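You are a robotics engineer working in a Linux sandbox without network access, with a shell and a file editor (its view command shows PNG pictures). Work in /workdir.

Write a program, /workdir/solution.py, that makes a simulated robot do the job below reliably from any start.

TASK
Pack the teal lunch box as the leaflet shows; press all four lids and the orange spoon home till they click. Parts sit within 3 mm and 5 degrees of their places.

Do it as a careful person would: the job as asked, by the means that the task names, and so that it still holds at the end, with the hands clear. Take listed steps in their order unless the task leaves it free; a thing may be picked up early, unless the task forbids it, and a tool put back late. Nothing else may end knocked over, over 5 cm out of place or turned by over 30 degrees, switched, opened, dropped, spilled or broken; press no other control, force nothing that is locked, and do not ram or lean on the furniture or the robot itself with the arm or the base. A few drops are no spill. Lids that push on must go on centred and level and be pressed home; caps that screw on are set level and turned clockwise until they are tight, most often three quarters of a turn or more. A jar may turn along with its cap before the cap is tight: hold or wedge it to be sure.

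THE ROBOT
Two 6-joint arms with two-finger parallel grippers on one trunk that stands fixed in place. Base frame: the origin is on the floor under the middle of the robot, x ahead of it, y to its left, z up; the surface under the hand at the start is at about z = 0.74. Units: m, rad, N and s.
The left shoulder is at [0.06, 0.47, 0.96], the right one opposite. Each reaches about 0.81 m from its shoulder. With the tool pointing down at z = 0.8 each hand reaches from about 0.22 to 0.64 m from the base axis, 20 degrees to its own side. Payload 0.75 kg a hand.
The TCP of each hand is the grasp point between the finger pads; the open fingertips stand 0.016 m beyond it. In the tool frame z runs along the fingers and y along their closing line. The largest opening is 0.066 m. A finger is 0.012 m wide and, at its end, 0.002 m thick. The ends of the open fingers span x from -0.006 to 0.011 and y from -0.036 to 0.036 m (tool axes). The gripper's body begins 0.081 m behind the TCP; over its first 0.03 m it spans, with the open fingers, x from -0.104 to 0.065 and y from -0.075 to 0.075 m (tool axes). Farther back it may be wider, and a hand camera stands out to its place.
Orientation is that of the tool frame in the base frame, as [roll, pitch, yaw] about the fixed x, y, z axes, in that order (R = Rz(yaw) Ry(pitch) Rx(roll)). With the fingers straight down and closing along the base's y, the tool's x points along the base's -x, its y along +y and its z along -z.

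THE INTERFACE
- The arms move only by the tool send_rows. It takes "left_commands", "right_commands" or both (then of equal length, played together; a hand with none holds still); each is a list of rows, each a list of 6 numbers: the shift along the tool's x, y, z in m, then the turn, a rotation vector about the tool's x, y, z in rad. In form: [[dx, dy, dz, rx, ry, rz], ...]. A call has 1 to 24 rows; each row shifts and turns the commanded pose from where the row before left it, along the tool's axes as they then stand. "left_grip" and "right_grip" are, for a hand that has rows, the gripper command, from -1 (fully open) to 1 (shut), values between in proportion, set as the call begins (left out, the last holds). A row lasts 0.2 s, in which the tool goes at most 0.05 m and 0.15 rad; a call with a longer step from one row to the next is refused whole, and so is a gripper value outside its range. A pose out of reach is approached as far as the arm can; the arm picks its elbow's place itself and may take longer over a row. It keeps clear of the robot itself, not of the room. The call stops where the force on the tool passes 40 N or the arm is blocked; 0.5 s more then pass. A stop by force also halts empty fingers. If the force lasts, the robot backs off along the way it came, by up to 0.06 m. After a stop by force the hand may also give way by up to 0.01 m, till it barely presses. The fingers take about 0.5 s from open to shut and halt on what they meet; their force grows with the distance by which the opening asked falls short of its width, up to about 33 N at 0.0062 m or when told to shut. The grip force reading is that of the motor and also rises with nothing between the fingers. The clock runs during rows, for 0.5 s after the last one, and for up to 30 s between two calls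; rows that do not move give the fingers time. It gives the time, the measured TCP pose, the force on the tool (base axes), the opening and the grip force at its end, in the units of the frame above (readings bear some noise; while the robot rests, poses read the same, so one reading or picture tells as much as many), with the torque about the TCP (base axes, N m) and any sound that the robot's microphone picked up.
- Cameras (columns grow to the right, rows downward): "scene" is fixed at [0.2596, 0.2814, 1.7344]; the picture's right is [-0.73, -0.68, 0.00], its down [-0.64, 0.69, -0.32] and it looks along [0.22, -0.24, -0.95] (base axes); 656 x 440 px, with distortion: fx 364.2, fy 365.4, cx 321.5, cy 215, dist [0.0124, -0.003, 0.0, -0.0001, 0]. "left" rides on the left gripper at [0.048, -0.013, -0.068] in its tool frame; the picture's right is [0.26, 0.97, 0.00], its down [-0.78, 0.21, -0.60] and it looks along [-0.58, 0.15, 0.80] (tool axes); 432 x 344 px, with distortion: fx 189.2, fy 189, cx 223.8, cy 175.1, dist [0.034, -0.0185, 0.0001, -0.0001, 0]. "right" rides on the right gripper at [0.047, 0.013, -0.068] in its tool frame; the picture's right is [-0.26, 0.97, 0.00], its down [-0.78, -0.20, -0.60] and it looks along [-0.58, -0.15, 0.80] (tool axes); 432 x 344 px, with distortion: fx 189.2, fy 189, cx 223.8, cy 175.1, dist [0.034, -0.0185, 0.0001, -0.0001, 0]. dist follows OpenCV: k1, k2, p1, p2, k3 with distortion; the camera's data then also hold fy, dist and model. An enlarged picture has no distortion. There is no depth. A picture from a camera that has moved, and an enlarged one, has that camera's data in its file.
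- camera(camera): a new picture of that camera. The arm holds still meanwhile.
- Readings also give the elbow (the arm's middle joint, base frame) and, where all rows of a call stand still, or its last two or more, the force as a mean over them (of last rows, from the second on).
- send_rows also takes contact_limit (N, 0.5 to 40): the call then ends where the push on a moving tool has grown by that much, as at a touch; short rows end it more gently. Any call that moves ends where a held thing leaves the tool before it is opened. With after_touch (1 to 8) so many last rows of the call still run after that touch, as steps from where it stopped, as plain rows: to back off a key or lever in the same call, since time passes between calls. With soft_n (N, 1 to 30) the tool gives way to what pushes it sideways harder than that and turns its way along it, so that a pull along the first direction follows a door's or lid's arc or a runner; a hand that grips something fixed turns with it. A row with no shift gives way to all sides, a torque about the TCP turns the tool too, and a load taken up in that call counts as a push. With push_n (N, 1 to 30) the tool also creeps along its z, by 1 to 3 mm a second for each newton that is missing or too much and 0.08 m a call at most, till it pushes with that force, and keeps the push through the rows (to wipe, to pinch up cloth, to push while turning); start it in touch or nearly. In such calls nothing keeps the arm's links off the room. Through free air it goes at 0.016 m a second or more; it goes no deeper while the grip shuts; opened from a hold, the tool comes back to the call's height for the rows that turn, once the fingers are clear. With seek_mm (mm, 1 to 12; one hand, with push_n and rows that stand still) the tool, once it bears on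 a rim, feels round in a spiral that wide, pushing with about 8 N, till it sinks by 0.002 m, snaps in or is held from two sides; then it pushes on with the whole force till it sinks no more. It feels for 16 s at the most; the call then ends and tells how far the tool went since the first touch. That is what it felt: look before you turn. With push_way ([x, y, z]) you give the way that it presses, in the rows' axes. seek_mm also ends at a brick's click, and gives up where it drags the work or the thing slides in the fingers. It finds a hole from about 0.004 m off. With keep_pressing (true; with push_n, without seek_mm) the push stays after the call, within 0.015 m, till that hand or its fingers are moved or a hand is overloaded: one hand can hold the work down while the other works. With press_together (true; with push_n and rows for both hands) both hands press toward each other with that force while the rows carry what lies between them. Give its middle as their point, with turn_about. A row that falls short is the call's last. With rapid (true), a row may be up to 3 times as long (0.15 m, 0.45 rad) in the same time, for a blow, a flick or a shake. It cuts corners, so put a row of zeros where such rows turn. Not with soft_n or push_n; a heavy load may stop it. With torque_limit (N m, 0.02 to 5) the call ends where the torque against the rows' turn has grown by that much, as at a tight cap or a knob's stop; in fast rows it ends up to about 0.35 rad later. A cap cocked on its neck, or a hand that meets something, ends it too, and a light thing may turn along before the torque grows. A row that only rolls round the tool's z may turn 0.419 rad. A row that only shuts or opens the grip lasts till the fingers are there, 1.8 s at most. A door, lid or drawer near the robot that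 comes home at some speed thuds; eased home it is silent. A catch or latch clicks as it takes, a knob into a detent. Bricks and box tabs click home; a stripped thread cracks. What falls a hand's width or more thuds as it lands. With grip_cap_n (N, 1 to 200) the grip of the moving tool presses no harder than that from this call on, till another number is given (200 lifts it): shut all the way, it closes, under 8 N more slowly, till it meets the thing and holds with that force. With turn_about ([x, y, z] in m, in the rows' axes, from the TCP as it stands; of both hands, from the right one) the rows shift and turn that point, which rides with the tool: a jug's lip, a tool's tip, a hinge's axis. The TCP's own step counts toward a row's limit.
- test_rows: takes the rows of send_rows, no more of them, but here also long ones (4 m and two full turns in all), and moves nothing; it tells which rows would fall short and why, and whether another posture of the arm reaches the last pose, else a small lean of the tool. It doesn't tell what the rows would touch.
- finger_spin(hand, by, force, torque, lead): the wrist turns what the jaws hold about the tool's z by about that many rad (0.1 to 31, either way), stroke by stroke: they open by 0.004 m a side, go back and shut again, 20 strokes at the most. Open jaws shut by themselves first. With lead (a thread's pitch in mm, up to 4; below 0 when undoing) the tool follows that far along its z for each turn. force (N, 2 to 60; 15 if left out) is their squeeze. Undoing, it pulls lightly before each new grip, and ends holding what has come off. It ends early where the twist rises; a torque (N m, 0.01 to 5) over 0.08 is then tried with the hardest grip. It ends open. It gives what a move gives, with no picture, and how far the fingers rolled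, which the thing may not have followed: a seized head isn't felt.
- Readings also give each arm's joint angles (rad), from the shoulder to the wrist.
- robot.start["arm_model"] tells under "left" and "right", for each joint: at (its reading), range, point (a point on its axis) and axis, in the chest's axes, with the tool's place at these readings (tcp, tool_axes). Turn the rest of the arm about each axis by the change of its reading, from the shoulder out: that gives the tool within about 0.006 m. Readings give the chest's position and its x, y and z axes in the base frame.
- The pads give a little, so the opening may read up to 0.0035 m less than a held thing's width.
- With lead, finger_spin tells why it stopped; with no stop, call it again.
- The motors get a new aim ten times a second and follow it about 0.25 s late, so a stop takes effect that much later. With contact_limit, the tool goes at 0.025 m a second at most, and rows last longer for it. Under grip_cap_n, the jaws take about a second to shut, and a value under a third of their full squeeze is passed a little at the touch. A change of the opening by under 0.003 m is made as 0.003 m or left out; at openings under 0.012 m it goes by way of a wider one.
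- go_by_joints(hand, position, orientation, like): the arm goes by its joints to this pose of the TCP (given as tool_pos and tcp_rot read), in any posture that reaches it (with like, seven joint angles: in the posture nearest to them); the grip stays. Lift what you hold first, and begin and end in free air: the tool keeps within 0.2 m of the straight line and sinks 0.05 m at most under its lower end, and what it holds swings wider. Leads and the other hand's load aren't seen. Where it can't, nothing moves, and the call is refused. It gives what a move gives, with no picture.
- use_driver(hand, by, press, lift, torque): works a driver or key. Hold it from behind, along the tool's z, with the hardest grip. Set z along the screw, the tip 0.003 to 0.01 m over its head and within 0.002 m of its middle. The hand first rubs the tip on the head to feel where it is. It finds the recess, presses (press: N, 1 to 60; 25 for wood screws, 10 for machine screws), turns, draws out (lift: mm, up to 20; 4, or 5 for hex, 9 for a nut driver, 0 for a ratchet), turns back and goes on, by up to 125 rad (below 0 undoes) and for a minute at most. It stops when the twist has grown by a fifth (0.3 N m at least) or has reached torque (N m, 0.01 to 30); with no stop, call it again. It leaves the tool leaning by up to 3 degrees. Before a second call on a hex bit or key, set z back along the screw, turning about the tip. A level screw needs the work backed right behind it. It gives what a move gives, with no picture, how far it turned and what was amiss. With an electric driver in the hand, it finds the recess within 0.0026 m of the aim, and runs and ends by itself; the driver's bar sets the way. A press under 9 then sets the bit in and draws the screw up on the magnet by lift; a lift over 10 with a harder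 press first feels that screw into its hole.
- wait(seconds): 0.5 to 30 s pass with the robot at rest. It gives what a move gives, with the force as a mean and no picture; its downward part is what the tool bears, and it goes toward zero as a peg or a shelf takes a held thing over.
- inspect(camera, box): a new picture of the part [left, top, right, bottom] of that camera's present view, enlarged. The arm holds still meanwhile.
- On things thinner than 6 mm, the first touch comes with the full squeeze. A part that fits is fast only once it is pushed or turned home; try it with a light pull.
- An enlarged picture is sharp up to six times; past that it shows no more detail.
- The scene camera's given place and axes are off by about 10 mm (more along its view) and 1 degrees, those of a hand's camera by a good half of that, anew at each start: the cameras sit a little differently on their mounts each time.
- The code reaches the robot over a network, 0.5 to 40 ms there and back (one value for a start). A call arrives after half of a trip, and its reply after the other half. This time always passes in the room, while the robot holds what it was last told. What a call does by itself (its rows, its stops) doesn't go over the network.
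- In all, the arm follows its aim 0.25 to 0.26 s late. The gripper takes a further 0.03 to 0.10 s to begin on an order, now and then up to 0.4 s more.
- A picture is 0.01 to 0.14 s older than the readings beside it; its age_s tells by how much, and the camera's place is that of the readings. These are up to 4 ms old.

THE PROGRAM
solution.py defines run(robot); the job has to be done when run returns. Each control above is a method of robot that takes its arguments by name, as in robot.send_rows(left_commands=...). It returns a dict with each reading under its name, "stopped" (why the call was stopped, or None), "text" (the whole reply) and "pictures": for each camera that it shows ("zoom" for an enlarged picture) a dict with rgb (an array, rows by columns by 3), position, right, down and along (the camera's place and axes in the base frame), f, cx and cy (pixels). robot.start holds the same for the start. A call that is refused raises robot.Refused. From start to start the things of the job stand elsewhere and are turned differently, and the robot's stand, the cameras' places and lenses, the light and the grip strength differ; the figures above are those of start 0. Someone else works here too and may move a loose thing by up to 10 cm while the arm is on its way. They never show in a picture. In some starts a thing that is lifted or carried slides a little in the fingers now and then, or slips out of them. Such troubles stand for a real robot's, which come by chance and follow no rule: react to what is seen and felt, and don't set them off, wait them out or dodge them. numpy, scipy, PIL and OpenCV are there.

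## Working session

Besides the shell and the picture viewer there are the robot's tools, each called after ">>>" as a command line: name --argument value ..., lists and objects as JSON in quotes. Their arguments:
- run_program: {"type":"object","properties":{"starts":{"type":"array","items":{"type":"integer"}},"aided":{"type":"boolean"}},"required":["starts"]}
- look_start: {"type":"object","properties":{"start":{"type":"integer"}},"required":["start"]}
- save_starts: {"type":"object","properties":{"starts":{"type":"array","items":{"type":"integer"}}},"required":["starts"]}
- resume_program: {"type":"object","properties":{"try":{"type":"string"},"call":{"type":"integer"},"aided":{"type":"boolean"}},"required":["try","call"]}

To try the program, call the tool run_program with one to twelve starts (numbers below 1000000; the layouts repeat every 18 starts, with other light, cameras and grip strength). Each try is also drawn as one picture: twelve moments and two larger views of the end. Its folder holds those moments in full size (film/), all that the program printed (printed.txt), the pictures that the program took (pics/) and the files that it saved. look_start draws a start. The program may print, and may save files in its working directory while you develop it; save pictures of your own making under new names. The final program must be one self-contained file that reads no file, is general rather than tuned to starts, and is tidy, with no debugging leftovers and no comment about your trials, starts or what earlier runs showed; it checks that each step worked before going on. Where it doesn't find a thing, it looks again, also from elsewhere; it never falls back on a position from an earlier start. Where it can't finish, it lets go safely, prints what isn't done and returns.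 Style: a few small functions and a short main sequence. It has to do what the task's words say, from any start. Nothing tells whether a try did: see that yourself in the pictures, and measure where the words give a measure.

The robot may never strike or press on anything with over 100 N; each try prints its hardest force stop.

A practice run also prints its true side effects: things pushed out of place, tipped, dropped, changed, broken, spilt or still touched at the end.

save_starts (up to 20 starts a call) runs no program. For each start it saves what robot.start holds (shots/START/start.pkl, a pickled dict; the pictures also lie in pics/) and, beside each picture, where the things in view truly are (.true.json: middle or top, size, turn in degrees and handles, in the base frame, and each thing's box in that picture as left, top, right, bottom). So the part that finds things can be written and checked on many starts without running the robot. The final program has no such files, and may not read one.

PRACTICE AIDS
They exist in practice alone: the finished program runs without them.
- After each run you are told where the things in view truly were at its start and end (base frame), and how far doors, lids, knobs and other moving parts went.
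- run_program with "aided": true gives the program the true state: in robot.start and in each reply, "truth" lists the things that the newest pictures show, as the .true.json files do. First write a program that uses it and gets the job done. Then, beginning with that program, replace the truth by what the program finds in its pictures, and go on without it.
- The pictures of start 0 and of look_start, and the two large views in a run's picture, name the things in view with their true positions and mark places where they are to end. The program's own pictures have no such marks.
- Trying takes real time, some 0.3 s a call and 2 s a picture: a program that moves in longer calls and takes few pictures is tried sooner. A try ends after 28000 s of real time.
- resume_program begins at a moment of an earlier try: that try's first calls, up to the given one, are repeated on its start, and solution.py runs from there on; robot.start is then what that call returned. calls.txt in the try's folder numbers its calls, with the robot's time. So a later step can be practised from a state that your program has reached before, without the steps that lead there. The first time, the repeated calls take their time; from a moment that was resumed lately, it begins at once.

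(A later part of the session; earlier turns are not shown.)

View /workdir/pics/a.png

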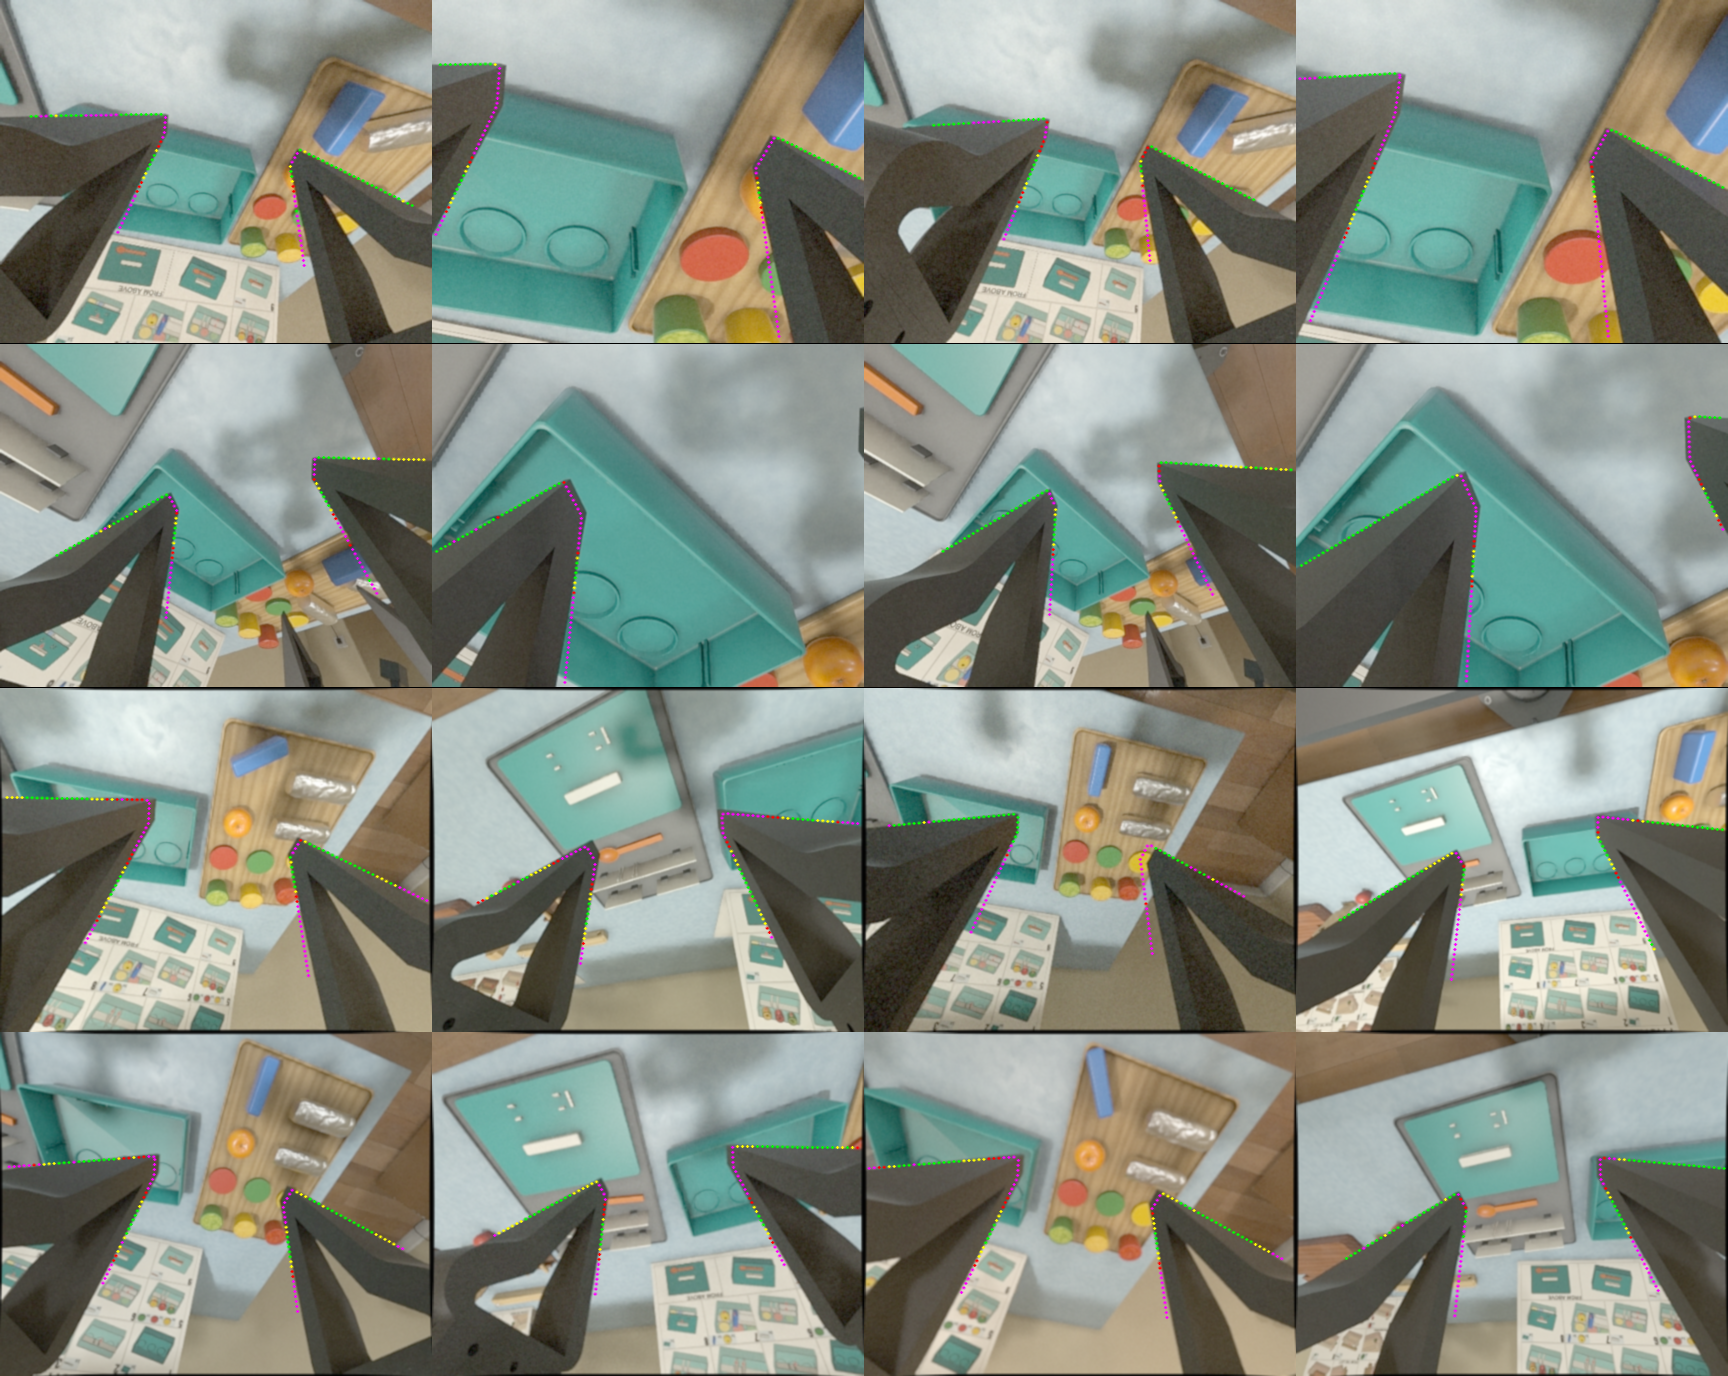

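```bash
cd /workdir; ls; ls src dev runs; cat src/10_basics.py src/20_arm.py
```

```text
dev
pics
runs
shots
solution.py
src
start0
dev:
a1.py
a2.py
cams5.pkl
cams5b.pkl
e1.py
e2.py
e3.py
explib.py
g1.py
g2.py
g3.py
g4.py
g5.py
g6.py
g7.py
ortho.py
rec.py
rows6.pkl
sheet.py
v.py

runs:
002_start0
003_start4
004_start0
005_start12
006_start12

src:
10_basics.py
20_arm.py
30_vision.py
35_colour.py
import cv2
import numpy as np
from scipy.spatial import ConvexHull
from scipy.spatial.transform import Rotation

MM = 0.001
DEG = np.pi / 180
inv = np.linalg.inv
norm = np.linalg.norm


# ---------------------------------------------------------------- poses

def turn(vector):
    return Rotation.from_rotvec(vector).as_matrix()


def turn_vector(matrix):
    return Rotation.from_matrix(matrix).as_rotvec()


def pose(position=(0, 0, 0), rotation=np.eye(3)):
    matrix = np.eye(4)
    matrix[:3, :3], matrix[:3, 3] = rotation, position
    return matrix


def flat(x, y, z, yaw=0.0):
    return pose((x, y, z), turn((0, 0, yaw)))


def yaw_of(matrix):
    return np.arctan2(matrix[1, 0] - matrix[0, 1], matrix[0, 0] + matrix[1, 1])


def wrap(angle, period=2 * np.pi):
    return (angle + period / 2) % period - period / 2


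def apply(matrix, points):
    return np.asarray(points) @ matrix[:3, :3].T + matrix[:3, 3]


def offset(a, b):
    """Shift and turn, in the outer axes, that lead from pose a to pose b."""
    return np.r_[b[:3, 3] - a[:3, 3], turn_vector(b[:3, :3] @ a[:3, :3].T)]


def moved(a, step):
    return pose(a[:3, 3] + step[:3], turn(step[3:]) @ a[:3, :3])


def spread(*values):
    """Standard deviations given as three in mm and three in degrees, in m and rad."""
    return np.array(values, float) * np.repeat([MM, DEG], 3)


# ---------------------------------------------------------------- moving an arm

def about_y(angle):
    c, s = np.cos(angle), np.sin(angle)
    return np.array([[c, 0, s], [0, 1, 0], [-s, 0, c]])


def about_z(angle):
    c, s = np.cos(angle), np.sin(angle)
    return np.array([[c, -s, 0], [s, c, 0], [0, 0, 1]])


def pointing(yaw, lean=0.0):
    """Fingers down, camera toward the robot at yaw 0; a positive lean tips the fingers toward the camera's side."""
    return about_z(yaw) @ about_y(np.pi + lean)


class Arm:
    """Kinematics of one arm, and moves that allow for the sag and friction of its joints. Poses are as read."""

    def __init__(self, robot, side):
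        self.robot, self.side = robot, side
        self.sign = 1 if side == "right" else -1
        model = robot.start["arm_model"][side]
        shoulder, elbow, wrist = np.array(model["point"])[[1, 3, 5]]
        self.shoulder = shoulder + robot.start["chest position"]
        self.upper, self.fore, self.hand_length = norm(elbow - shoulder), norm(wrist - elbow), norm(model["tcp"] - wrist)
        self.bend = np.arctan2(norm((elbow - shoulder)[:2]), (elbow - shoulder)[2]) - model["at"][1]
        self.limits = np.array(model["range"])[[0, 1, 3, 4, 5, 6]].T
        self.lag_middle = np.array([0, -12, 10, 0, -10, 0]) * 1e-3
        self.lag_half = np.array([8, 14, 11, 5, 3.5, 6]) * 1e-3
        self.note(robot.start)
        self.command = self.read.copy()

    def note(self, reply):
        self.reply = reply
        self.read = pose(reply[self.side + "_tool_pos"], Rotation.from_euler("xyz", reply[self.side + "_tcp_rot"]).as_matrix())
        self.q = self.solve(self.read)
        self.width = reply[self.side + "_grip_width"]

    def solve(self, tool):
        """Joint angles for a tool pose, with the arm stretched toward it if it is too far."""
        to_wrist = tool[:3, 3] - self.hand_length * tool[:3, 2] - self.shoulder
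        heading, distance = np.arctan2(to_wrist[1], to_wrist[0]), norm(to_wrist)
        slope = np.arctan2(norm(to_wrist[:2]), to_wrist[2])
        upper, fore = (np.arccos(np.clip((a * a + distance ** 2 - b * b) / (2 * a * distance), -1, 1))
                       for a, b in ((self.upper, self.fore), (self.fore, self.upper)))
        m = (about_z(heading) @ about_y(slope + fore)).T @ tool[:3, :3]
        return np.array([self.sign * heading, slope - upper - self.bend, upper + fore + self.bend,
                         self.sign * np.arctan2(m[1, 2], m[0, 2]), np.arccos(np.clip(m[2, 2], -1, 1)),
                         self.sign * np.arctan2(m[2, 1], -m[2, 0])])

    def forward(self, q):
        base = about_z(self.sign * q[0])
        fore = base @ about_y(q[1] + q[2])
        tool = fore @ about_z(self.sign * q[3]) @ about_y(q[4]) @ about_z(self.sign * q[5])
        upper = base @ about_y(q[1] + self.bend)
        return pose(self.shoulder + self.upper * upper[:, 2] + self.fore * fore[:, 2] + self.hand_length * tool[:, 2], tool)

    def slack(self, tool):
        """How far (rad) the joints stay from their ends and from a stretched arm at this pose."""
        q = self.solve(tool)
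        return min((q - self.limits[0]).min(), (self.limits[1] - q).min(), (q[2] - self.bend - 0.12) / 2, q[4] - 0.15)

    def way(self, goal, speed):
        """Joint angles, row by row, that take the tool to goal on a straight line where the arm allows."""
        start, end = self.q, self.solve(goal)
        shift = goal[:3, 3] - self.read[:3, 3]
        count = int(max(1, np.ceil(norm(shift) / (0.2 * speed)), np.ceil(norm((end - start)[3:]) / 0.12)))
        way = []
        for share in np.arange(1, count + 1) / count:
            q = start + share * (end - start)
            straight = pose(self.read[:3, 3] + share * shift, self.forward(q)[:3, :3])
            way.append(self.solve(straight) if self.slack(straight) > 0.03 else q)
        return way

    def send(self, commands, **options):
        """Sends the tool through these commanded poses."""
        rows, poses = [], []
        for target in commands:
            step = offset(self.command, target)
            parts = int(max(1, np.ceil(norm(step[:3]) / 0.048), np.ceil(norm(step[3:]) / 0.145)))
            for _ in range(parts):
                axes = self.command[:3, :3]
                rows.append(np.r_[step[:3] @ axes, step[3:] @ axes].__truediv__(parts).tolist())
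                self.command = moved(self.command, step / parts)
        for first in range(0, len(rows), 24):
            self.note(self.robot.send_rows(**{self.side + "_commands": rows[first:first + 24]}, **options))
            if self.reply["stopped"]:
                break
        return self.reply

    def go(self, goal, speed=0.2, rest=0, **options):
        before, lag, commands = self.q, self.solve(self.command) - self.q, []
        for q in self.way(goal, speed):
            moving = np.abs(q - before) > 4e-4
            lag = np.where(moving, self.lag_middle + self.lag_half * np.sign(q - before), lag)
            commands.append(self.forward(np.clip(q + lag, self.limits[0] + 0.01, self.limits[1] - 0.01)))
            before = q
        return self.send(commands + commands[-1:] * rest, **options)
```

```bash
cd /workdir; cat src/30_vision.py src/35_colour.py; cat dev/rec.py dev/e3.py
```

```text
# ---------------------------------------------------------------- fitting shapes to pictures

class Frame:
    """A pose, in the room or in a parent frame."""

    def __init__(self, local, parent=None):
        self.local, self.parent = local, parent

    @property
    def pose(self):
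        return self.local if self.parent is None else self.parent.pose @ self.local

    def chain(self):
        return [self] + (self.parent.chain() if self.parent else [])


class Piece:
    """A convex solid or a closed line. Its outline is looked for if it has a colour ("any" for any)."""

    def __init__(self, points, colour=None, solid=True, line=False):
        self.points, self.colour, self.line = np.array(points, float) * MM, colour, line
        self.planes = None
        if solid and not line:
            self.planes = np.unique(ConvexHull(self.points).equations.round(7), axis=0)

    def hides(self, eye, points, margin):
        """Which points lie behind the solid, grown by margin, as seen from eye."""
        normals, heights = self.planes[:, :3], self.planes[:, 3] - margin
        at_eye = normals @ eye + heights
        slope = (points - eye) @ normals.T
        with np.errstate(divide="ignore", invalid="ignore"):
            crossing = -at_eye / slope
        enter = np.where(slope < 0, crossing, 0).max(1)
        leave = np.where(slope > 0, crossing, 1).min(1)
        return enter < np.minimum(leave, 1)


class Body(Frame):
    def __init__(self, name, pieces, local, parent=None):
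        super().__init__(local, parent)
        self.name, self.pieces = name, pieces


class Picture:
    """An undistorted picture and the frame of the camera that took it."""

    def __init__(self, data, camera):
        self.rgb = cv2.GaussianBlur(data["rgb"].astype(np.float32), (0, 0), 0.7)
        self.f, self.centre = data["f"], np.array([data["cx"], data["cy"]])
        self.size = np.array(self.rgb.shape[1::-1])
        self.camera = camera
        self.maps = {}

    def project(self, points):
        local = apply(inv(self.camera.pose), points)
        depth = np.maximum(local[..., 2], 0.005)
        return local[..., :2] / depth[..., None] * self.f + self.centre, depth

    def on_level(self, pixels, height):
        eye = self.camera.pose
        rays = np.c_[(np.atleast_2d(pixels) - self.centre) / self.f, np.ones(len(np.atleast_2d(pixels)))] @ eye[:3, :3].T
        return eye[:3, 3] + rays * ((height - eye[2, 3]) / np.minimum(rays[:, 2], -0.05))[:, None]

    def contains(self, pixels, border=3):
        return ((pixels > border) & (pixels < self.size - 1 - border)).all(-1)

    def map(self, colour):
        if colour not in self.maps:
            self.maps[colour] = colour_map(self.rgb, colour)
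        return self.maps[colour]


def sample(image, pixels):
    flat_pixels = pixels.reshape(len(pixels), -1, 2).astype(np.float32)
    values = cv2.remap(image, flat_pixels, None, cv2.INTER_LINEAR, borderMode=cv2.BORDER_REPLICATE)
    return values.reshape(pixels.shape[:-1] + image.shape[2:])


def outline(picture, body, piece, spacing):
    """Points along a piece's outline (in the body's frame), with the outward normals in the picture."""
    pixels, depth = picture.project(apply(body.pose, piece.points))
    order = np.arange(len(pixels)) if piece.line else cv2.convexHull(pixels.astype(np.float32), returnPoints=False)[:, 0]
    first, second = order, np.roll(order, -1)
    steps = pixels[second] - pixels[first]
    lengths = np.minimum(norm(steps, axis=1), 3000) + 1e-9
    ends = np.cumsum(lengths)
    along = np.arange(spacing / 2, ends[-1], spacing)
    side = np.searchsorted(ends, along)
    a, b = first[side], second[side]
    share = 1 - (ends[side] - along) / lengths[side]
    share = (share * depth[a] / (share * depth[a] + (1 - share) * depth[b]))[:, None]
    normals = steps[side][:, ::-1] * [1, -1] / norm(steps[side], axis=1)[:, None]
    sound = (depth[a] > 0.005) & (depth[b] > 0.005)
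    OUTLINE_TRACE[:] = [a[sound], b[sound], share[sound]]
    return ((1 - share) * piece.points[a] + share * piece.points[b])[sound], normals[sound]


OUTLINE_TRACE = []


def visible(picture, body, piece, points, scene):
    """Which of a piece's points are in the picture and hidden by nothing in the scene."""
    world = apply(body.pose, points)
    seen = picture.contains(picture.project(world)[0])
    eye = picture.camera.pose[:3, 3]
    for other in scene:
        if other is body and piece.planes is None and not piece.line:
            continue
        back = inv(other.pose)
        margin = -0.3 * MM if other is body else getattr(other, "margin", -0.3 * MM)
        for solid in other.pieces:
            if solid is not piece and solid.planes is not None and seen.any():
                seen[seen] = ~solid.hides(apply(back, eye), apply(back, world[seen]), margin)
    return seen


def find_edges(picture, pixels, normals, colour, reach):
    """For each pixel, how far along its normal the likeliest edge lies, and how clear that edge is (0 to 1)."""
    steps = np.arange(-np.ceil(reach) - 3, np.ceil(reach) + 3.1, 0.5)
    across = normals[:, ::-1] * [1, -1]
    grid = (pixels[:, None, None] + steps[None, :, None, None] * normals[:, None, None]
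            + np.array([-1.5, 0, 1.5])[None, None, :, None] * across[:, None, None])
    profile = sample(picture.rgb, grid).mean(2)
    contrast = norm(profile[:, 8:-4] - profile[:, 4:-8], axis=2) / (profile[:, 6:-6].max(2) + 40)
    inner = steps[6:-6]
    clarity = np.clip(contrast / 0.1, 0, 1)
    score = np.sqrt(contrast) * np.exp(-0.5 * (inner / reach) ** 2)
    if colour != "any":
        share = sample(picture.map(colour), grid).mean(2)
        fall = np.clip(share[:, 2:-10] - share[:, 10:-2], 0, 1)
        score, clarity = score * fall, clarity * np.clip(fall * 2 - 0.3, 0, 1)
    peak = (contrast[:, 1:-1] >= contrast[:, :-2]) & (contrast[:, 1:-1] > contrast[:, 2:])
    best = np.argmax(score[:, 1:-1] * peak, 1) + 1
    row = np.arange(len(best))
    low, top, high = (contrast[row, best + k] for k in (-1, 0, 1))
    shift = inner[best] + 0.25 * np.clip((high - low) / np.maximum(2 * top - low - high, 1e-6), -1, 1)
    return shift, clarity[row, best] * peak[row, best - 1] * (clarity[row, best] > 0.3)


def match(picture, body, scene, reach, spacing=5):
    """A body's outline points, their normals, the edge points found for them and their clarity."""
    found = [(np.zeros((0, 3)), np.zeros((0, 2)), np.zeros((0, 2)), np.zeros(0))]
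    for piece in body.pieces:
        if piece.colour is None or (piece.colour == "any" and reach > 4):
            continue
        points, normals = outline(picture, body, piece, spacing)
        seen = visible(picture, body, piece, points, scene)
        if seen.any():
            points, normals = points[seen], normals[seen]
            pixels = picture.project(apply(body.pose, points))[0]
            shift, clarity = find_edges(picture, pixels, normals, piece.colour, reach)
            found.append((points, normals, pixels + normals * shift[:, None], clarity))
    return [np.concatenate(column) for column in zip(*found)]


def misses(picture, body, points, normals, edges):
    world = apply(body.pose, points)
    pixels, depth = picture.project(world)
    return world, pixels, depth, ((pixels - edges) * normals).sum(1)


def fit(sights, free, scene, reaches=(12, 8, 5, 3, 2)):
    """Moves the free frames, a dict of frame: standard deviations, till the bodies fit the pictures.

    sights lists (picture, body) pairs. Returns, for each body, the share and the number of its outline points that lie on edges.
    """
    frames = list(free)
    priors = [frame.local.copy() for frame in frames]
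    stiffness = np.concatenate([1 / np.maximum(free[frame], 1e-7) ** 2 for frame in frames])
    for reach in reaches:
        matches = [match(picture, body, scene, reach) for picture, body in sights]
        for scale in np.array([0.6, 0.4, 0.3]) * reach:
            hessian = np.diag(stiffness)
            gradient = stiffness * np.concatenate([offset(p, frame.local) for p, frame in zip(priors, frames)])
            for (picture, body), (points, normals, edges, clarity) in zip(sights, matches):
                world, pixels, depth, miss = misses(picture, body, points, normals, edges)
                slope = np.c_[normals * picture.f, -((pixels - picture.centre) * normals).sum(1)] / depth[:, None]
                slope = slope @ picture.camera.pose[:3, :3].T
                jacobian = np.zeros((len(miss), 6 * len(frames)))
                for k, frame in enumerate(frames):
                    sign = (frame in body.chain()) - (frame in picture.camera.chain())
                    axes = frame.parent.pose[:3, :3] if frame.parent else np.eye(3)
                    jacobian[:, 6 * k:6 * k + 6] = sign * np.c_[slope @ axes, np.cross(world - frame.pose[:3, 3], slope) @ axes]
                weight = clarity / (1 + (miss / scale) ** 2) ** 2 / max(1, scale) ** 2
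                hessian += jacobian.T @ (jacobian * weight[:, None])
                gradient += jacobian.T @ (weight * miss)
            step = -np.linalg.solve(hessian, gradient)
            for k, frame in enumerate(frames):
                frame.local = moved(frame.local, step[6 * k:6 * k + 6])
    tally = {}
    for (picture, body), (points, normals, edges, clarity) in zip(sights, matches):
        good = (np.abs(misses(picture, body, points, normals, edges)[3]) < 1.2) & (clarity > 0)
        tally[body] = tally.get(body, 0) + np.array([good.sum(), len(good)])
    return {body: (hits / max(count, 1), hits) for body, (hits, count) in tally.items()}


# ---------------------------------------------------------------- colours

COLOURS = {  # ranges of hue (degrees), saturation and brightness
    "teal": ((150, 188), (0.33, 2), (14, 300)),
    "cream": ((15, 75), (0.04, 0.42), (55, 300)),
    "orange": ((10, 38), (0.7, 2), (40, 300)),
    "red": ((-15, 12), (0.5, 2), (25, 300)),
    "yellow": ((35, 58), (0.68, 2), (40, 300)),
    "green": ((62, 140), (0.4, 2), (18, 300)),
    "blue": ((205, 245), (0.5, 2), (25, 300)),
    "black": ((-400, 400), (-1, 0.6), (-50, 60)),
}


def colour_map(rgb, colour):
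    """For each pixel, from 0 to 1, how well it fits the colour."""
    hue, saturation, brightness = cv2.split(cv2.cvtColor(rgb, cv2.COLOR_RGB2HSV))
    result = 1
    for value, (low, high), soft in zip((np.where(hue > 300, hue - 360, hue), saturation, brightness), COLOURS[colour], (8, 0.12, 12)):
        result = result * np.clip(np.minimum(value - low, high - value) / soft + 0.5, 0, 1)
    return result.astype(np.float32)

import pickle, time
np.set_printoptions(precision=2, suppress=True, linewidth=220)
LOG = open('log.txt', 'w')
def say(*a): print(*a, file=LOG, flush=True)
class Tap:
    """records every call"""
    def __init__(s, robot):
        s.r = robot; s.start = robot.start; s.Refused = robot.Refused; s.log = [('start', {}, dict(robot.start), None)]; s.tag = None; s.truth = robot.start.get('truth')
    def __getattr__(s, name):
        def f(**kw):
            r = getattr(s.r, name)(**kw); s.log.append((name, kw, r, s.tag)); s.truth = r.get('truth', s.truth); return r
        return f
    def save(s): pickle.dump(s.log, open('log.pkl', 'wb'))
def extra(r): return {k: v for k, v in r.items() if v is not None and k not in ('text', 'truth', 'pictures', 'chest position', 'chest axes') and not any(w in k for w in ('_tool_pos', '_tcp_rot', '_moment', '_joint an', '_elbow', 'allow'))}
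U = spread(1, 1, 1, 1, 1, 1)
def run(robot):
    R = Tap(robot)
    try: main(R)
    finally: R.save()
def main(R):
    l, r = Arm(R, 'left'), Arm(R, 'right')
    say(l.q, R.start['left_joint angles'], offset(l.forward(l.q), l.read) / U)
    def go(a, T, **k):
        assert a.slack(T) > 0.04, (a.slack(T), a.solve(T))
        q0 = a.q; a.go(T, **k); R.log[-1] = R.log[-1][:3] + (dict(side=a.side, cmd=a.command.copy(), goal=T, q0=q0),)
    def P(p, yaw, lean=0): return pose(p, pointing(yaw * DEG, lean * DEG))
    def shot(a, box=(0, 0, 432, 344)): R.inspect(camera=a.side, box=list(box))
    rng = np.random.default_rng(0)
    go(r, P((0.32, -0.33, 0.95), 0))
    for T in (P((0.44, 0.10, 0.88), -90, 5), P((0.47, 0.07, 0.89), -200, 30)):
        go(l, T, rest=1); shot(l); say('big', offset(T, l.read) / U)
        for i in range(24):
            G = moved(T, rng.normal(size=6) * spread(3, 3, 3, 1, 1, 1)) if i % 2 == 0 else G
            go(l, G, speed=0.05); shot(l); say(i, offset(G, l.read) / U, (l.solve(l.command) - l.q) * 1000)
    go(l, P((0.33, 0.10, 0.90), 0)); 
    # fingers over the bare table
    for g in (-1, -0.5, 0, 0.5, 0.9, -1):
        l.send([l.command] * 3, left_grip=g); shot(l); shot(l, (130, 80, 346, 252)); say('grip', g, l.width)
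    # contact
    go(l, P((0.33, 0.06, 0.80), 0)); l.send([l.command] * 2, left_grip=1); say(extra(l.reply))
    go(l, P((0.33, 0.06, 0.74), 0), speed=0.025, contact_limit=5); say('touch', l.read[:3, 3] * 1000, offset(l.command, l.read) / U, extra(l.reply))
    l.command = l.read.copy()
    l.send([l.command] * 2); say('still', l.read[:3, 3] * 1000, offset(l.command, l.read) / U, extra(l.reply))
    l.send([moved(l.command, np.array([0, 0, .02, 0, 0, 0]))]); say('up', l.read[:3, 3] * 1000, (l.solve(l.command) - l.q) * 1000, extra(l.reply))
    t = l.reply['time']; T = P((0.33, 0.06, 0.80), 0)
    l.note(R.go_by_joints(hand='left', position=T[:3, 3].tolist(), orientation=Rotation.from_matrix(T[:3, :3]).as_euler('xyz').tolist())); l.command = T
    say('joints', l.reply['time'] - t, (l.solve(l.command) - l.q) * 1000, extra(l.reply))
    go(l, P((0.33, 0.06, 0.765), 0), speed=0.05); say('near', l.read[:3, 3] * 1000)
    l.send([l.command] * 12, push_n=15); say('push', l.read[:3, 3] * 1000, offset(l.command, l.read) / U, extra(l.reply))
    l.send([l.command] * 2); say('still', l.read[:3, 3] * 1000, offset(l.command, l.read) / U, extra(l.reply))
    l.send([moved(l.command, np.array([0, 0, .04, 0, 0, 0]))]); say('up', l.read[:3, 3] * 1000, (l.solve(l.command) - l.q) * 1000, extra(l.reply))
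    t = l.reply['time']; T = P((0.36, 0.12, 0.90), -90, -30)
    l.note(R.go_by_joints(hand='left', position=T[:3, 3].tolist(), orientation=Rotation.from_matrix(T[:3, :3]).as_euler('xyz').tolist())); l.command = T
    say('joints', l.reply['time'] - t, (l.solve(l.command) - l.q) * 1000, extra(l.reply))
    l.send([l.command] * 2, left_grip=-1)
    go(l, P((0.36, 0.10, 0.90), -90, -50))
    for yaw in (0, 90, 180):
        go(r, P((0.36, -0.10, 0.86), yaw)); shot(l); shot(l, (150, 110, 294, 225)); shot(l, (110, 150, 326, 322))
    r.send([r.command] * 3, right_grip=1); shot(l); shot(l, (150, 110, 294, 225))
    go(r, P((0.36, -0.10, 0.86), 0)); shot(l); shot(l, (150, 110, 294, 225))
    go(r, P((0.33, -0.03, 0.90), 60))
    for g in (-1, -0.5, 0, 0.5, 0.9, -1):
        r.send([r.command] * 3, right_grip=g); shot(r); shot(r, (100, 80, 316, 252)); say('grip', g, r.width)
    go(r, P((0.32, -0.33, 0.95), 0))
    # leaflet and board
    go(l, P((0.45, 0.15, 0.97), -20, -20)); go(l, P((0.60, 0.10, 0.95), -10, -25)); shot(l)
    for i in range(3):
        for j in range(4): shot(l, (108 * j, 86 * i, 108 * j + 108, 86 * i + 86))
    for T in (P((0.50, 0.30, 0.86), 0, 0), P((0.52, 0.30, 0.88), -180, 20), P((0.36, 0.30, 0.87), -90, 10)):
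        go(l, moved(T, np.array([0, 0, .04, 0, 0, 0]))); go(l, T); shot(l)
        for i in range(2):
            for j in range(2): shot(l, (216 * j, 172 * i, 216 * j + 216, 172 * i + 172))
```

```bash
cd /workdir; cat dev/sheet.py dev/v.py dev/g3.py dev/g6.py dev/g7.py
```

```text
import pickle, numpy as np, cv2
def load(run):
    import glob
    return pickle.load(open(glob.glob(f'/workdir/runs/{run:03d}_*/log.pkl')[0], 'rb'))
def pic(L, i): return list(L[i][2]['pictures'].values())[0]
def mosaic(L, i, n):
    ps = [pic(L, i + 1 + k) for k in range(n * n)]
    f = np.mean([p['f'] for p in ps]); p0 = pic(L, i); s = f / p0['f']
    W, H = int(432 * s), int(344 * s); cx, cy = (p0['cx'] + .5) * s - .5, (p0['cy'] + .5) * s - .5
    acc = np.zeros((H, W, 3), np.float32); wt = np.zeros((H, W), np.float32)
    for p in ps:
        k = f / p['f']; M = np.array([[k, 0, cx - k * p['cx']], [0, k, cy - k * p['cy']]])
        acc += cv2.warpAffine(p['rgb'].astype(np.float32), M, (W, H)); wt += cv2.warpAffine(np.ones(p['rgb'].shape[:2], np.float32), M, (W, H))
    q = {k: v for k, v in ps[0].items()}; q.update(f=f, cx=cx, cy=cy, rgb=(acc / np.maximum(wt, 1e-3)[..., None]).astype(np.uint8))
    return q
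def sheet(ims, cols, name='/workdir/pics/a.png'):
    h = max(i.shape[0] for i in ims); w = max(i.shape[1] for i in ims); rows = -(-len(ims) // cols)
    S = np.zeros((h * rows, w * cols, 3), np.uint8)
    for k, im in enumerate(ims): S[h*(k//cols):h*(k//cols)+im.shape[0], w*(k%cols):w*(k%cols)+im.shape[1]] = im
    cv2.imwrite(name, S[..., ::-1])
import sys, glob, pickle
sys.path.insert(0, '/workdir/dev')
from sheet import *
for f in ('10_basics', '30_vision', '35_colour'): exec(open(f'/workdir/src/{f}.py').read())
np.set_printoptions(precision=2, suppress=True, linewidth=200)
def given(p): return pose(p['position'], Rotation.from_matrix(np.array([p['right'], p['down'], p['along']]).T).as_matrix())
def undist(p):
    if 'dist' not in p: return p
    K = np.array([[p['f'], 0, p['cx']], [0, p['fy'], p['cy']], [0, 0, 1]]); K2 = K.copy(); K2[1, 1] = p['f']
    m = cv2.initUndistortRectifyMap(K, np.array(p['dist']), None, K2, p['rgb'].shape[1::-1], cv2.CV_32FC1)
    q = dict(p); q['rgb'] = cv2.remap(p['rgb'], *m, cv2.INTER_CUBIC); del q['dist']; return q
def draw(P, bodies, scene, k=1, reach=2, gamma=0.7, crop=None, allp=False):
    im = (255 * (np.clip(P.rgb, 0, 255) / 255) ** gamma).astype(np.uint8)
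    im = cv2.resize(im, None, fx=k, fy=k, interpolation=cv2.INTER_CUBIC)
    for b in bodies:
        pts, n, e, c = match(P, b, scene, reach)
        if not len(pts): continue
        _, px, _, m = misses(P, b, pts, n, e)
        for u, mm, cc in zip(px, m, c):
            col = (0, 255, 0) if cc > 0 and abs(mm) < 0.6 else (255, 255, 0) if cc > 0 and abs(mm) < 1.2 else (255, 0, 0) if cc > 0 else (255, 0, 255)
            cv2.circle(im, tuple(np.round(((u + .5) * k - .5) * 8).astype(int)), 7, col, -1, cv2.LINE_AA, 3)
    return im
def rrect(lx, ly, r, z, n=4):
    a = np.linspace(0, np.pi / 2, n)
    return np.concatenate([np.c_[sx * (lx / 2 - r) + r * np.cos(a + k * np.pi / 2), sy * (ly / 2 - r) + r * np.sin(a + k * np.pi / 2), np.full(n, z)] for k, (sx, sy) in enumerate(((1, 1), (-1, 1), (-1, -1), (1, -1)))])
def circ(r, z, x=0, y=0, n=48):
    a = np.arange(n) * 2 * np.pi / n; return np.c_[x + r * np.cos(a), y + r * np.sin(a), np.full(n, z)]
def cub(x0, x1, y0, y1, z0, z1): return [[x, y, z] for x in (x0, x1) for y in (y0, y1) for z in (z0, z1)]
def refine_geometry(make, prm, keys, views, scene_of=lambda b: [b], reach=2.5, rounds=3, camfree=True):
    """views: (picture, body). Optimises the named parameters and the camera poses."""
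    from scipy.optimize import least_squares
    for _ in range(rounds):
        pcs = make(prm); obs = []
        for P, b in views:
            b.pieces = pcs; o = []
            for k, pc in enumerate(pcs):
                if pc.colour is None: continue
                pts, n = outline(P, b, pc, 4); a, c, s = OUTLINE_TRACE
                seen = visible(P, b, pc, pts, scene_of(b))
                if not seen.any(): continue
                px = P.project(apply(b.pose, pts[seen]))[0]; sh, cl = find_edges(P, px, n[seen], pc.colour, reach); ok = cl > 0
                o.append((k, a[seen][ok], c[seen][ok], s[seen][ok], n[seen][ok], (px + n[seen] * sh[:, None])[ok], cl[ok]))
            obs.append(o)
        cams = list({id(P.camera): P.camera for P, b in views}.values()); c0 = [c.local.copy() for c in cams]
        def res(x):
            pcs = make({**prm, **dict(zip(keys, x))}); out = []
            if camfree:
                for i, c in enumerate(cams): c.local = moved(c0[i], x[len(keys) + 6 * i:][:6] * np.repeat([MM, DEG], 3))
            for (P, b), o in zip(views, obs):
                for k, a, c, s, n, e, cl in o:
                    out.append(((P.project(apply(b.pose, (1 - s) * pcs[k].points[a] + s * pcs[k].points[c]))[0] - e) * n).sum(1) * cl)
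            return np.concatenate(out + [x[len(keys):] * 0.05, (x[:len(keys)] - [prm[k] for k in keys]) * 0.3])
        r = least_squares(res, np.r_[[prm[k] for k in keys], np.zeros(6 * len(cams) * camfree)], loss='cauchy', f_scale=0.5, diff_step=None, x_scale=1.0, max_nfev=12)
        res(r.x); prm.update(zip(keys, r.x))
        print('n', len(r.fun), 'med', np.median(np.abs(r.fun)).round(3), {k: round(float(prm[k]), 2) for k in keys})
    for P, b in views: b.pieces = make(prm)
def ortho(P, T, org, ux, uy, xr, yr, s=6, gamma=0.7, grid=10):
    """plane through org (mm, body frame) with axes ux, uy; picture x right, y up; s px per mm"""
    xs = np.arange(xr[0], xr[1], 1 / s); ys = np.arange(yr[1], yr[0], -1 / s)
    X = np.array(org) + xs[None, :, None] * np.array(ux) + ys[:, None, None] * np.array(uy)
    u = P.project(apply(T, X * MM))[0].astype(np.float32)
    im = cv2.remap(P.rgb, u, None, cv2.INTER_CUBIC); im = (255 * (np.clip(im, 0, 255) / 255) ** gamma).astype(np.uint8)
    for x in range(int(np.ceil(xr[0] / grid) * grid), int(xr[1]), grid):
        c = int(round((x - xr[0]) * s)); im[::6, c] = (255, 255, 0); cv2.putText(im, str(x), (c + 2, 12), 0, 0.4, (255, 255, 255))
    for y in range(int(np.ceil(yr[0] / grid) * grid), int(yr[1]), grid):
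        c = min(int(round((yr[1] - y) * s)), len(im) - 1); im[c, ::6] = (255, 255, 0); cv2.putText(im, str(y), (2, c - 2), 0, 0.4, (255, 255, 255))
    return im
from v import *
def box(g):
    L_,W,H,r,t=g['L'],g['W'],g['H'],g['r'],g['t']; b=g['b']; e=g['e']
    outer=np.vstack([rrect(L_-2*e,W-2*e,r-e,0),rrect(L_-.6*e,W-.6*e,r-.3*e,.3*e),rrect(L_,W,r,e),rrect(L_,W,r,H-b),rrect(L_-.6*b,W-.6*b,r-.3*b,H-.3*b),rrect(L_-2*b,W-2*b,r-b,H)])
    P=[Piece(outer,'teal',solid=False)]
    for s in (1,-1):
        P+=[Piece(cub(s*L_/2,s*(L_/2-t),-W/2+3,W/2-3,0,H)),Piece(cub(-L_/2+3,L_/2-3,s*W/2,s*(W/2-t),0,H))]
    for x in (-g['rx'],0,g['rx']):
        P+=[Piece(circ(g['r0'],g['fz'],x,g['ry']),'any',line=True),Piece(circ(g['r1'],g['rz'],x,g['ry']),'any',line=True)]
    return P
g=dict(L=228,W=158,H=58,r=6,t=3,b=1.3,e=2,rx=70,ry=45,r0=23.5,r1=25.3,fz=3.5,rz=7.5)
if __name__=='__main__':
    L=load(5); C=pickle.load(open('dev/cams5.pkl','rb')); V=[]
    B=Body('box',box(g),flat(.475,.045,.74,-np.pi/2))
    for i in (5,16,27,38):
        cam=Frame(C[i]); Ps=[Picture(pic(L,i+1+k),cam) for k in range(9)]
        q=fit([(P,B) for P in Ps],{cam:spread(10,10,10,4,4,4)},[B],(12,8,5,5,5)); print(q[B],offset(C[i],cam.pose)/spread(1,1,1,1,1,1)); V+=[(P,B) for P in Ps]
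    refine_geometry(box,g,['W','r','b','e','rx','ry','r0','r1','fz','rz'],V,reach=2,rounds=4)
    sheet([draw(V[k][0],[B],[B],1.5) for k in (10,13,14,19,22,23,28,31,32)],3)
    for k,i in enumerate((5,16,27,38)): C[i]=V[9*k][0].camera.pose
    pickle.dump(C,open('dev/cams5b.pkl','wb'))
from v import *
L=load(6)
def tool(i,h):
    while h+'_tool_pos' not in L[i][2]: i-=1
    r=L[i][2]; return pose(r[h+'_tool_pos'],Rotation.from_euler('xyz',r[h+'_tcp_rot']).as_matrix())
def PP(i): d=pic(L,i); return Picture(d,Frame(given(d)))
if __name__=='__main__':
  sheet([ortho(PP(149),tool(149,'right'),(0,0,0),(1,0,0),(0,0,-1),(-45,45),(-30,90),6,.5),
  ortho(PP(153),tool(153,'right'),(0,0,0),(1,0,0),(0,0,-1),(-45,45),(-30,90),6,.5),
  ortho(PP(141),tool(141,'right'),(-10,0,0),(0,1,0),(0,0,-1),(-65,65),(-30,90),6,.5),
  ortho(PP(138),tool(138,'right'),(0,0,0),(1,0,0),(0,0,-1),(-120,80),(0,220),3.2,.5,20),
  ortho(PP(142),tool(142,'right'),(-10,0,0),(0,1,0),(0,0,-1),(-100,100),(0,220),3.2,.5,20),
  ],3)
from g6 import *
def finger(g,s):
    def sec(h): return [[x,s*y,16-h] for x in (g['xa']-g['sa']*h,g['xb']+g['sb']*h) for y in (g['ki']*h+g['y0'],g['y0']+g['t0']+g['ko']*h)]
    return [Piece(sec(0)+sec(46),'black'),Piece(sec(40)+[[x,s*y,z] for x,z in ((-31,-50),(25,-38),(31,-47),(29,-57),(-22,-80),(22,-80)) for y in (3,27)])]
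gf=dict(xa=-1.5,xb=8.2,sa=.43,sb=.235,ki=.078,t0=1.5,ko=.45,y0=0)
COLOURS['black']=((-400,400),(-1,0.55),(-50,75))
if __name__=='__main__':
    U=spread(1,1,1,1,1,1); sets=[]
    for h,ids in (('left',(105,106,108,109,111,112,114,115)),('right',(156,157,159,160,162,163,165,166))):
        m=inv(tool(0,h))@given(pic(L,ids[0])|L[0][2]['pictures'][h]); items=[]
        for i in ids:
            j=i
            while h+'_grip_width' not in L[j][2]: j-=1
            items.append((pic(L,i),L[j][2][h+'_grip_width']))
        sets.append((h,m,items))
    for k in range(18):
        s=pickle.load(open(f'shots/{k}/start.pkl','rb'))
        for h in ('left','right'):
            T=pose(s[h+'_tool_pos'],Rotation.from_euler('xyz',s[h+'_tcp_rot']).as_matrix())
            sets.append((h,inv(T)@given(s['pictures'][h]),[(undist(s['pictures'][h]),s[h+'_grip_width'])]))
    VV=[];ims=[];D=[]
    for h,m,items in sets:
        cam=Frame(m.copy()); V=[]
        for d,w in items:
            P=Picture(d,cam); V+=[(P,Body('f',finger(gf,s),pose((0,s*w/2,0)))) for s in (1,-1)]
        q=[fit(V,{cam:spread(5,5,5,.5,.5,.5)},[],(16,12,8,5,3,2))]
        D.append(offset(m,cam.pose)/U); VV.append(V)
        if len(ims)<16: ims+= [draw(V[k][0],[V[k][1],V[k+1][1]],[V[k][1],V[k+1][1]],1,gamma=.5) for k in range(0,len(V),2)][:4]
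    D=np.array(D); print(D[:8]); print(D[2::2].mean(0),D[2::2].std(0)); print(D[3::2].mean(0),D[3::2].std(0))
    sheet(ims,4)
```

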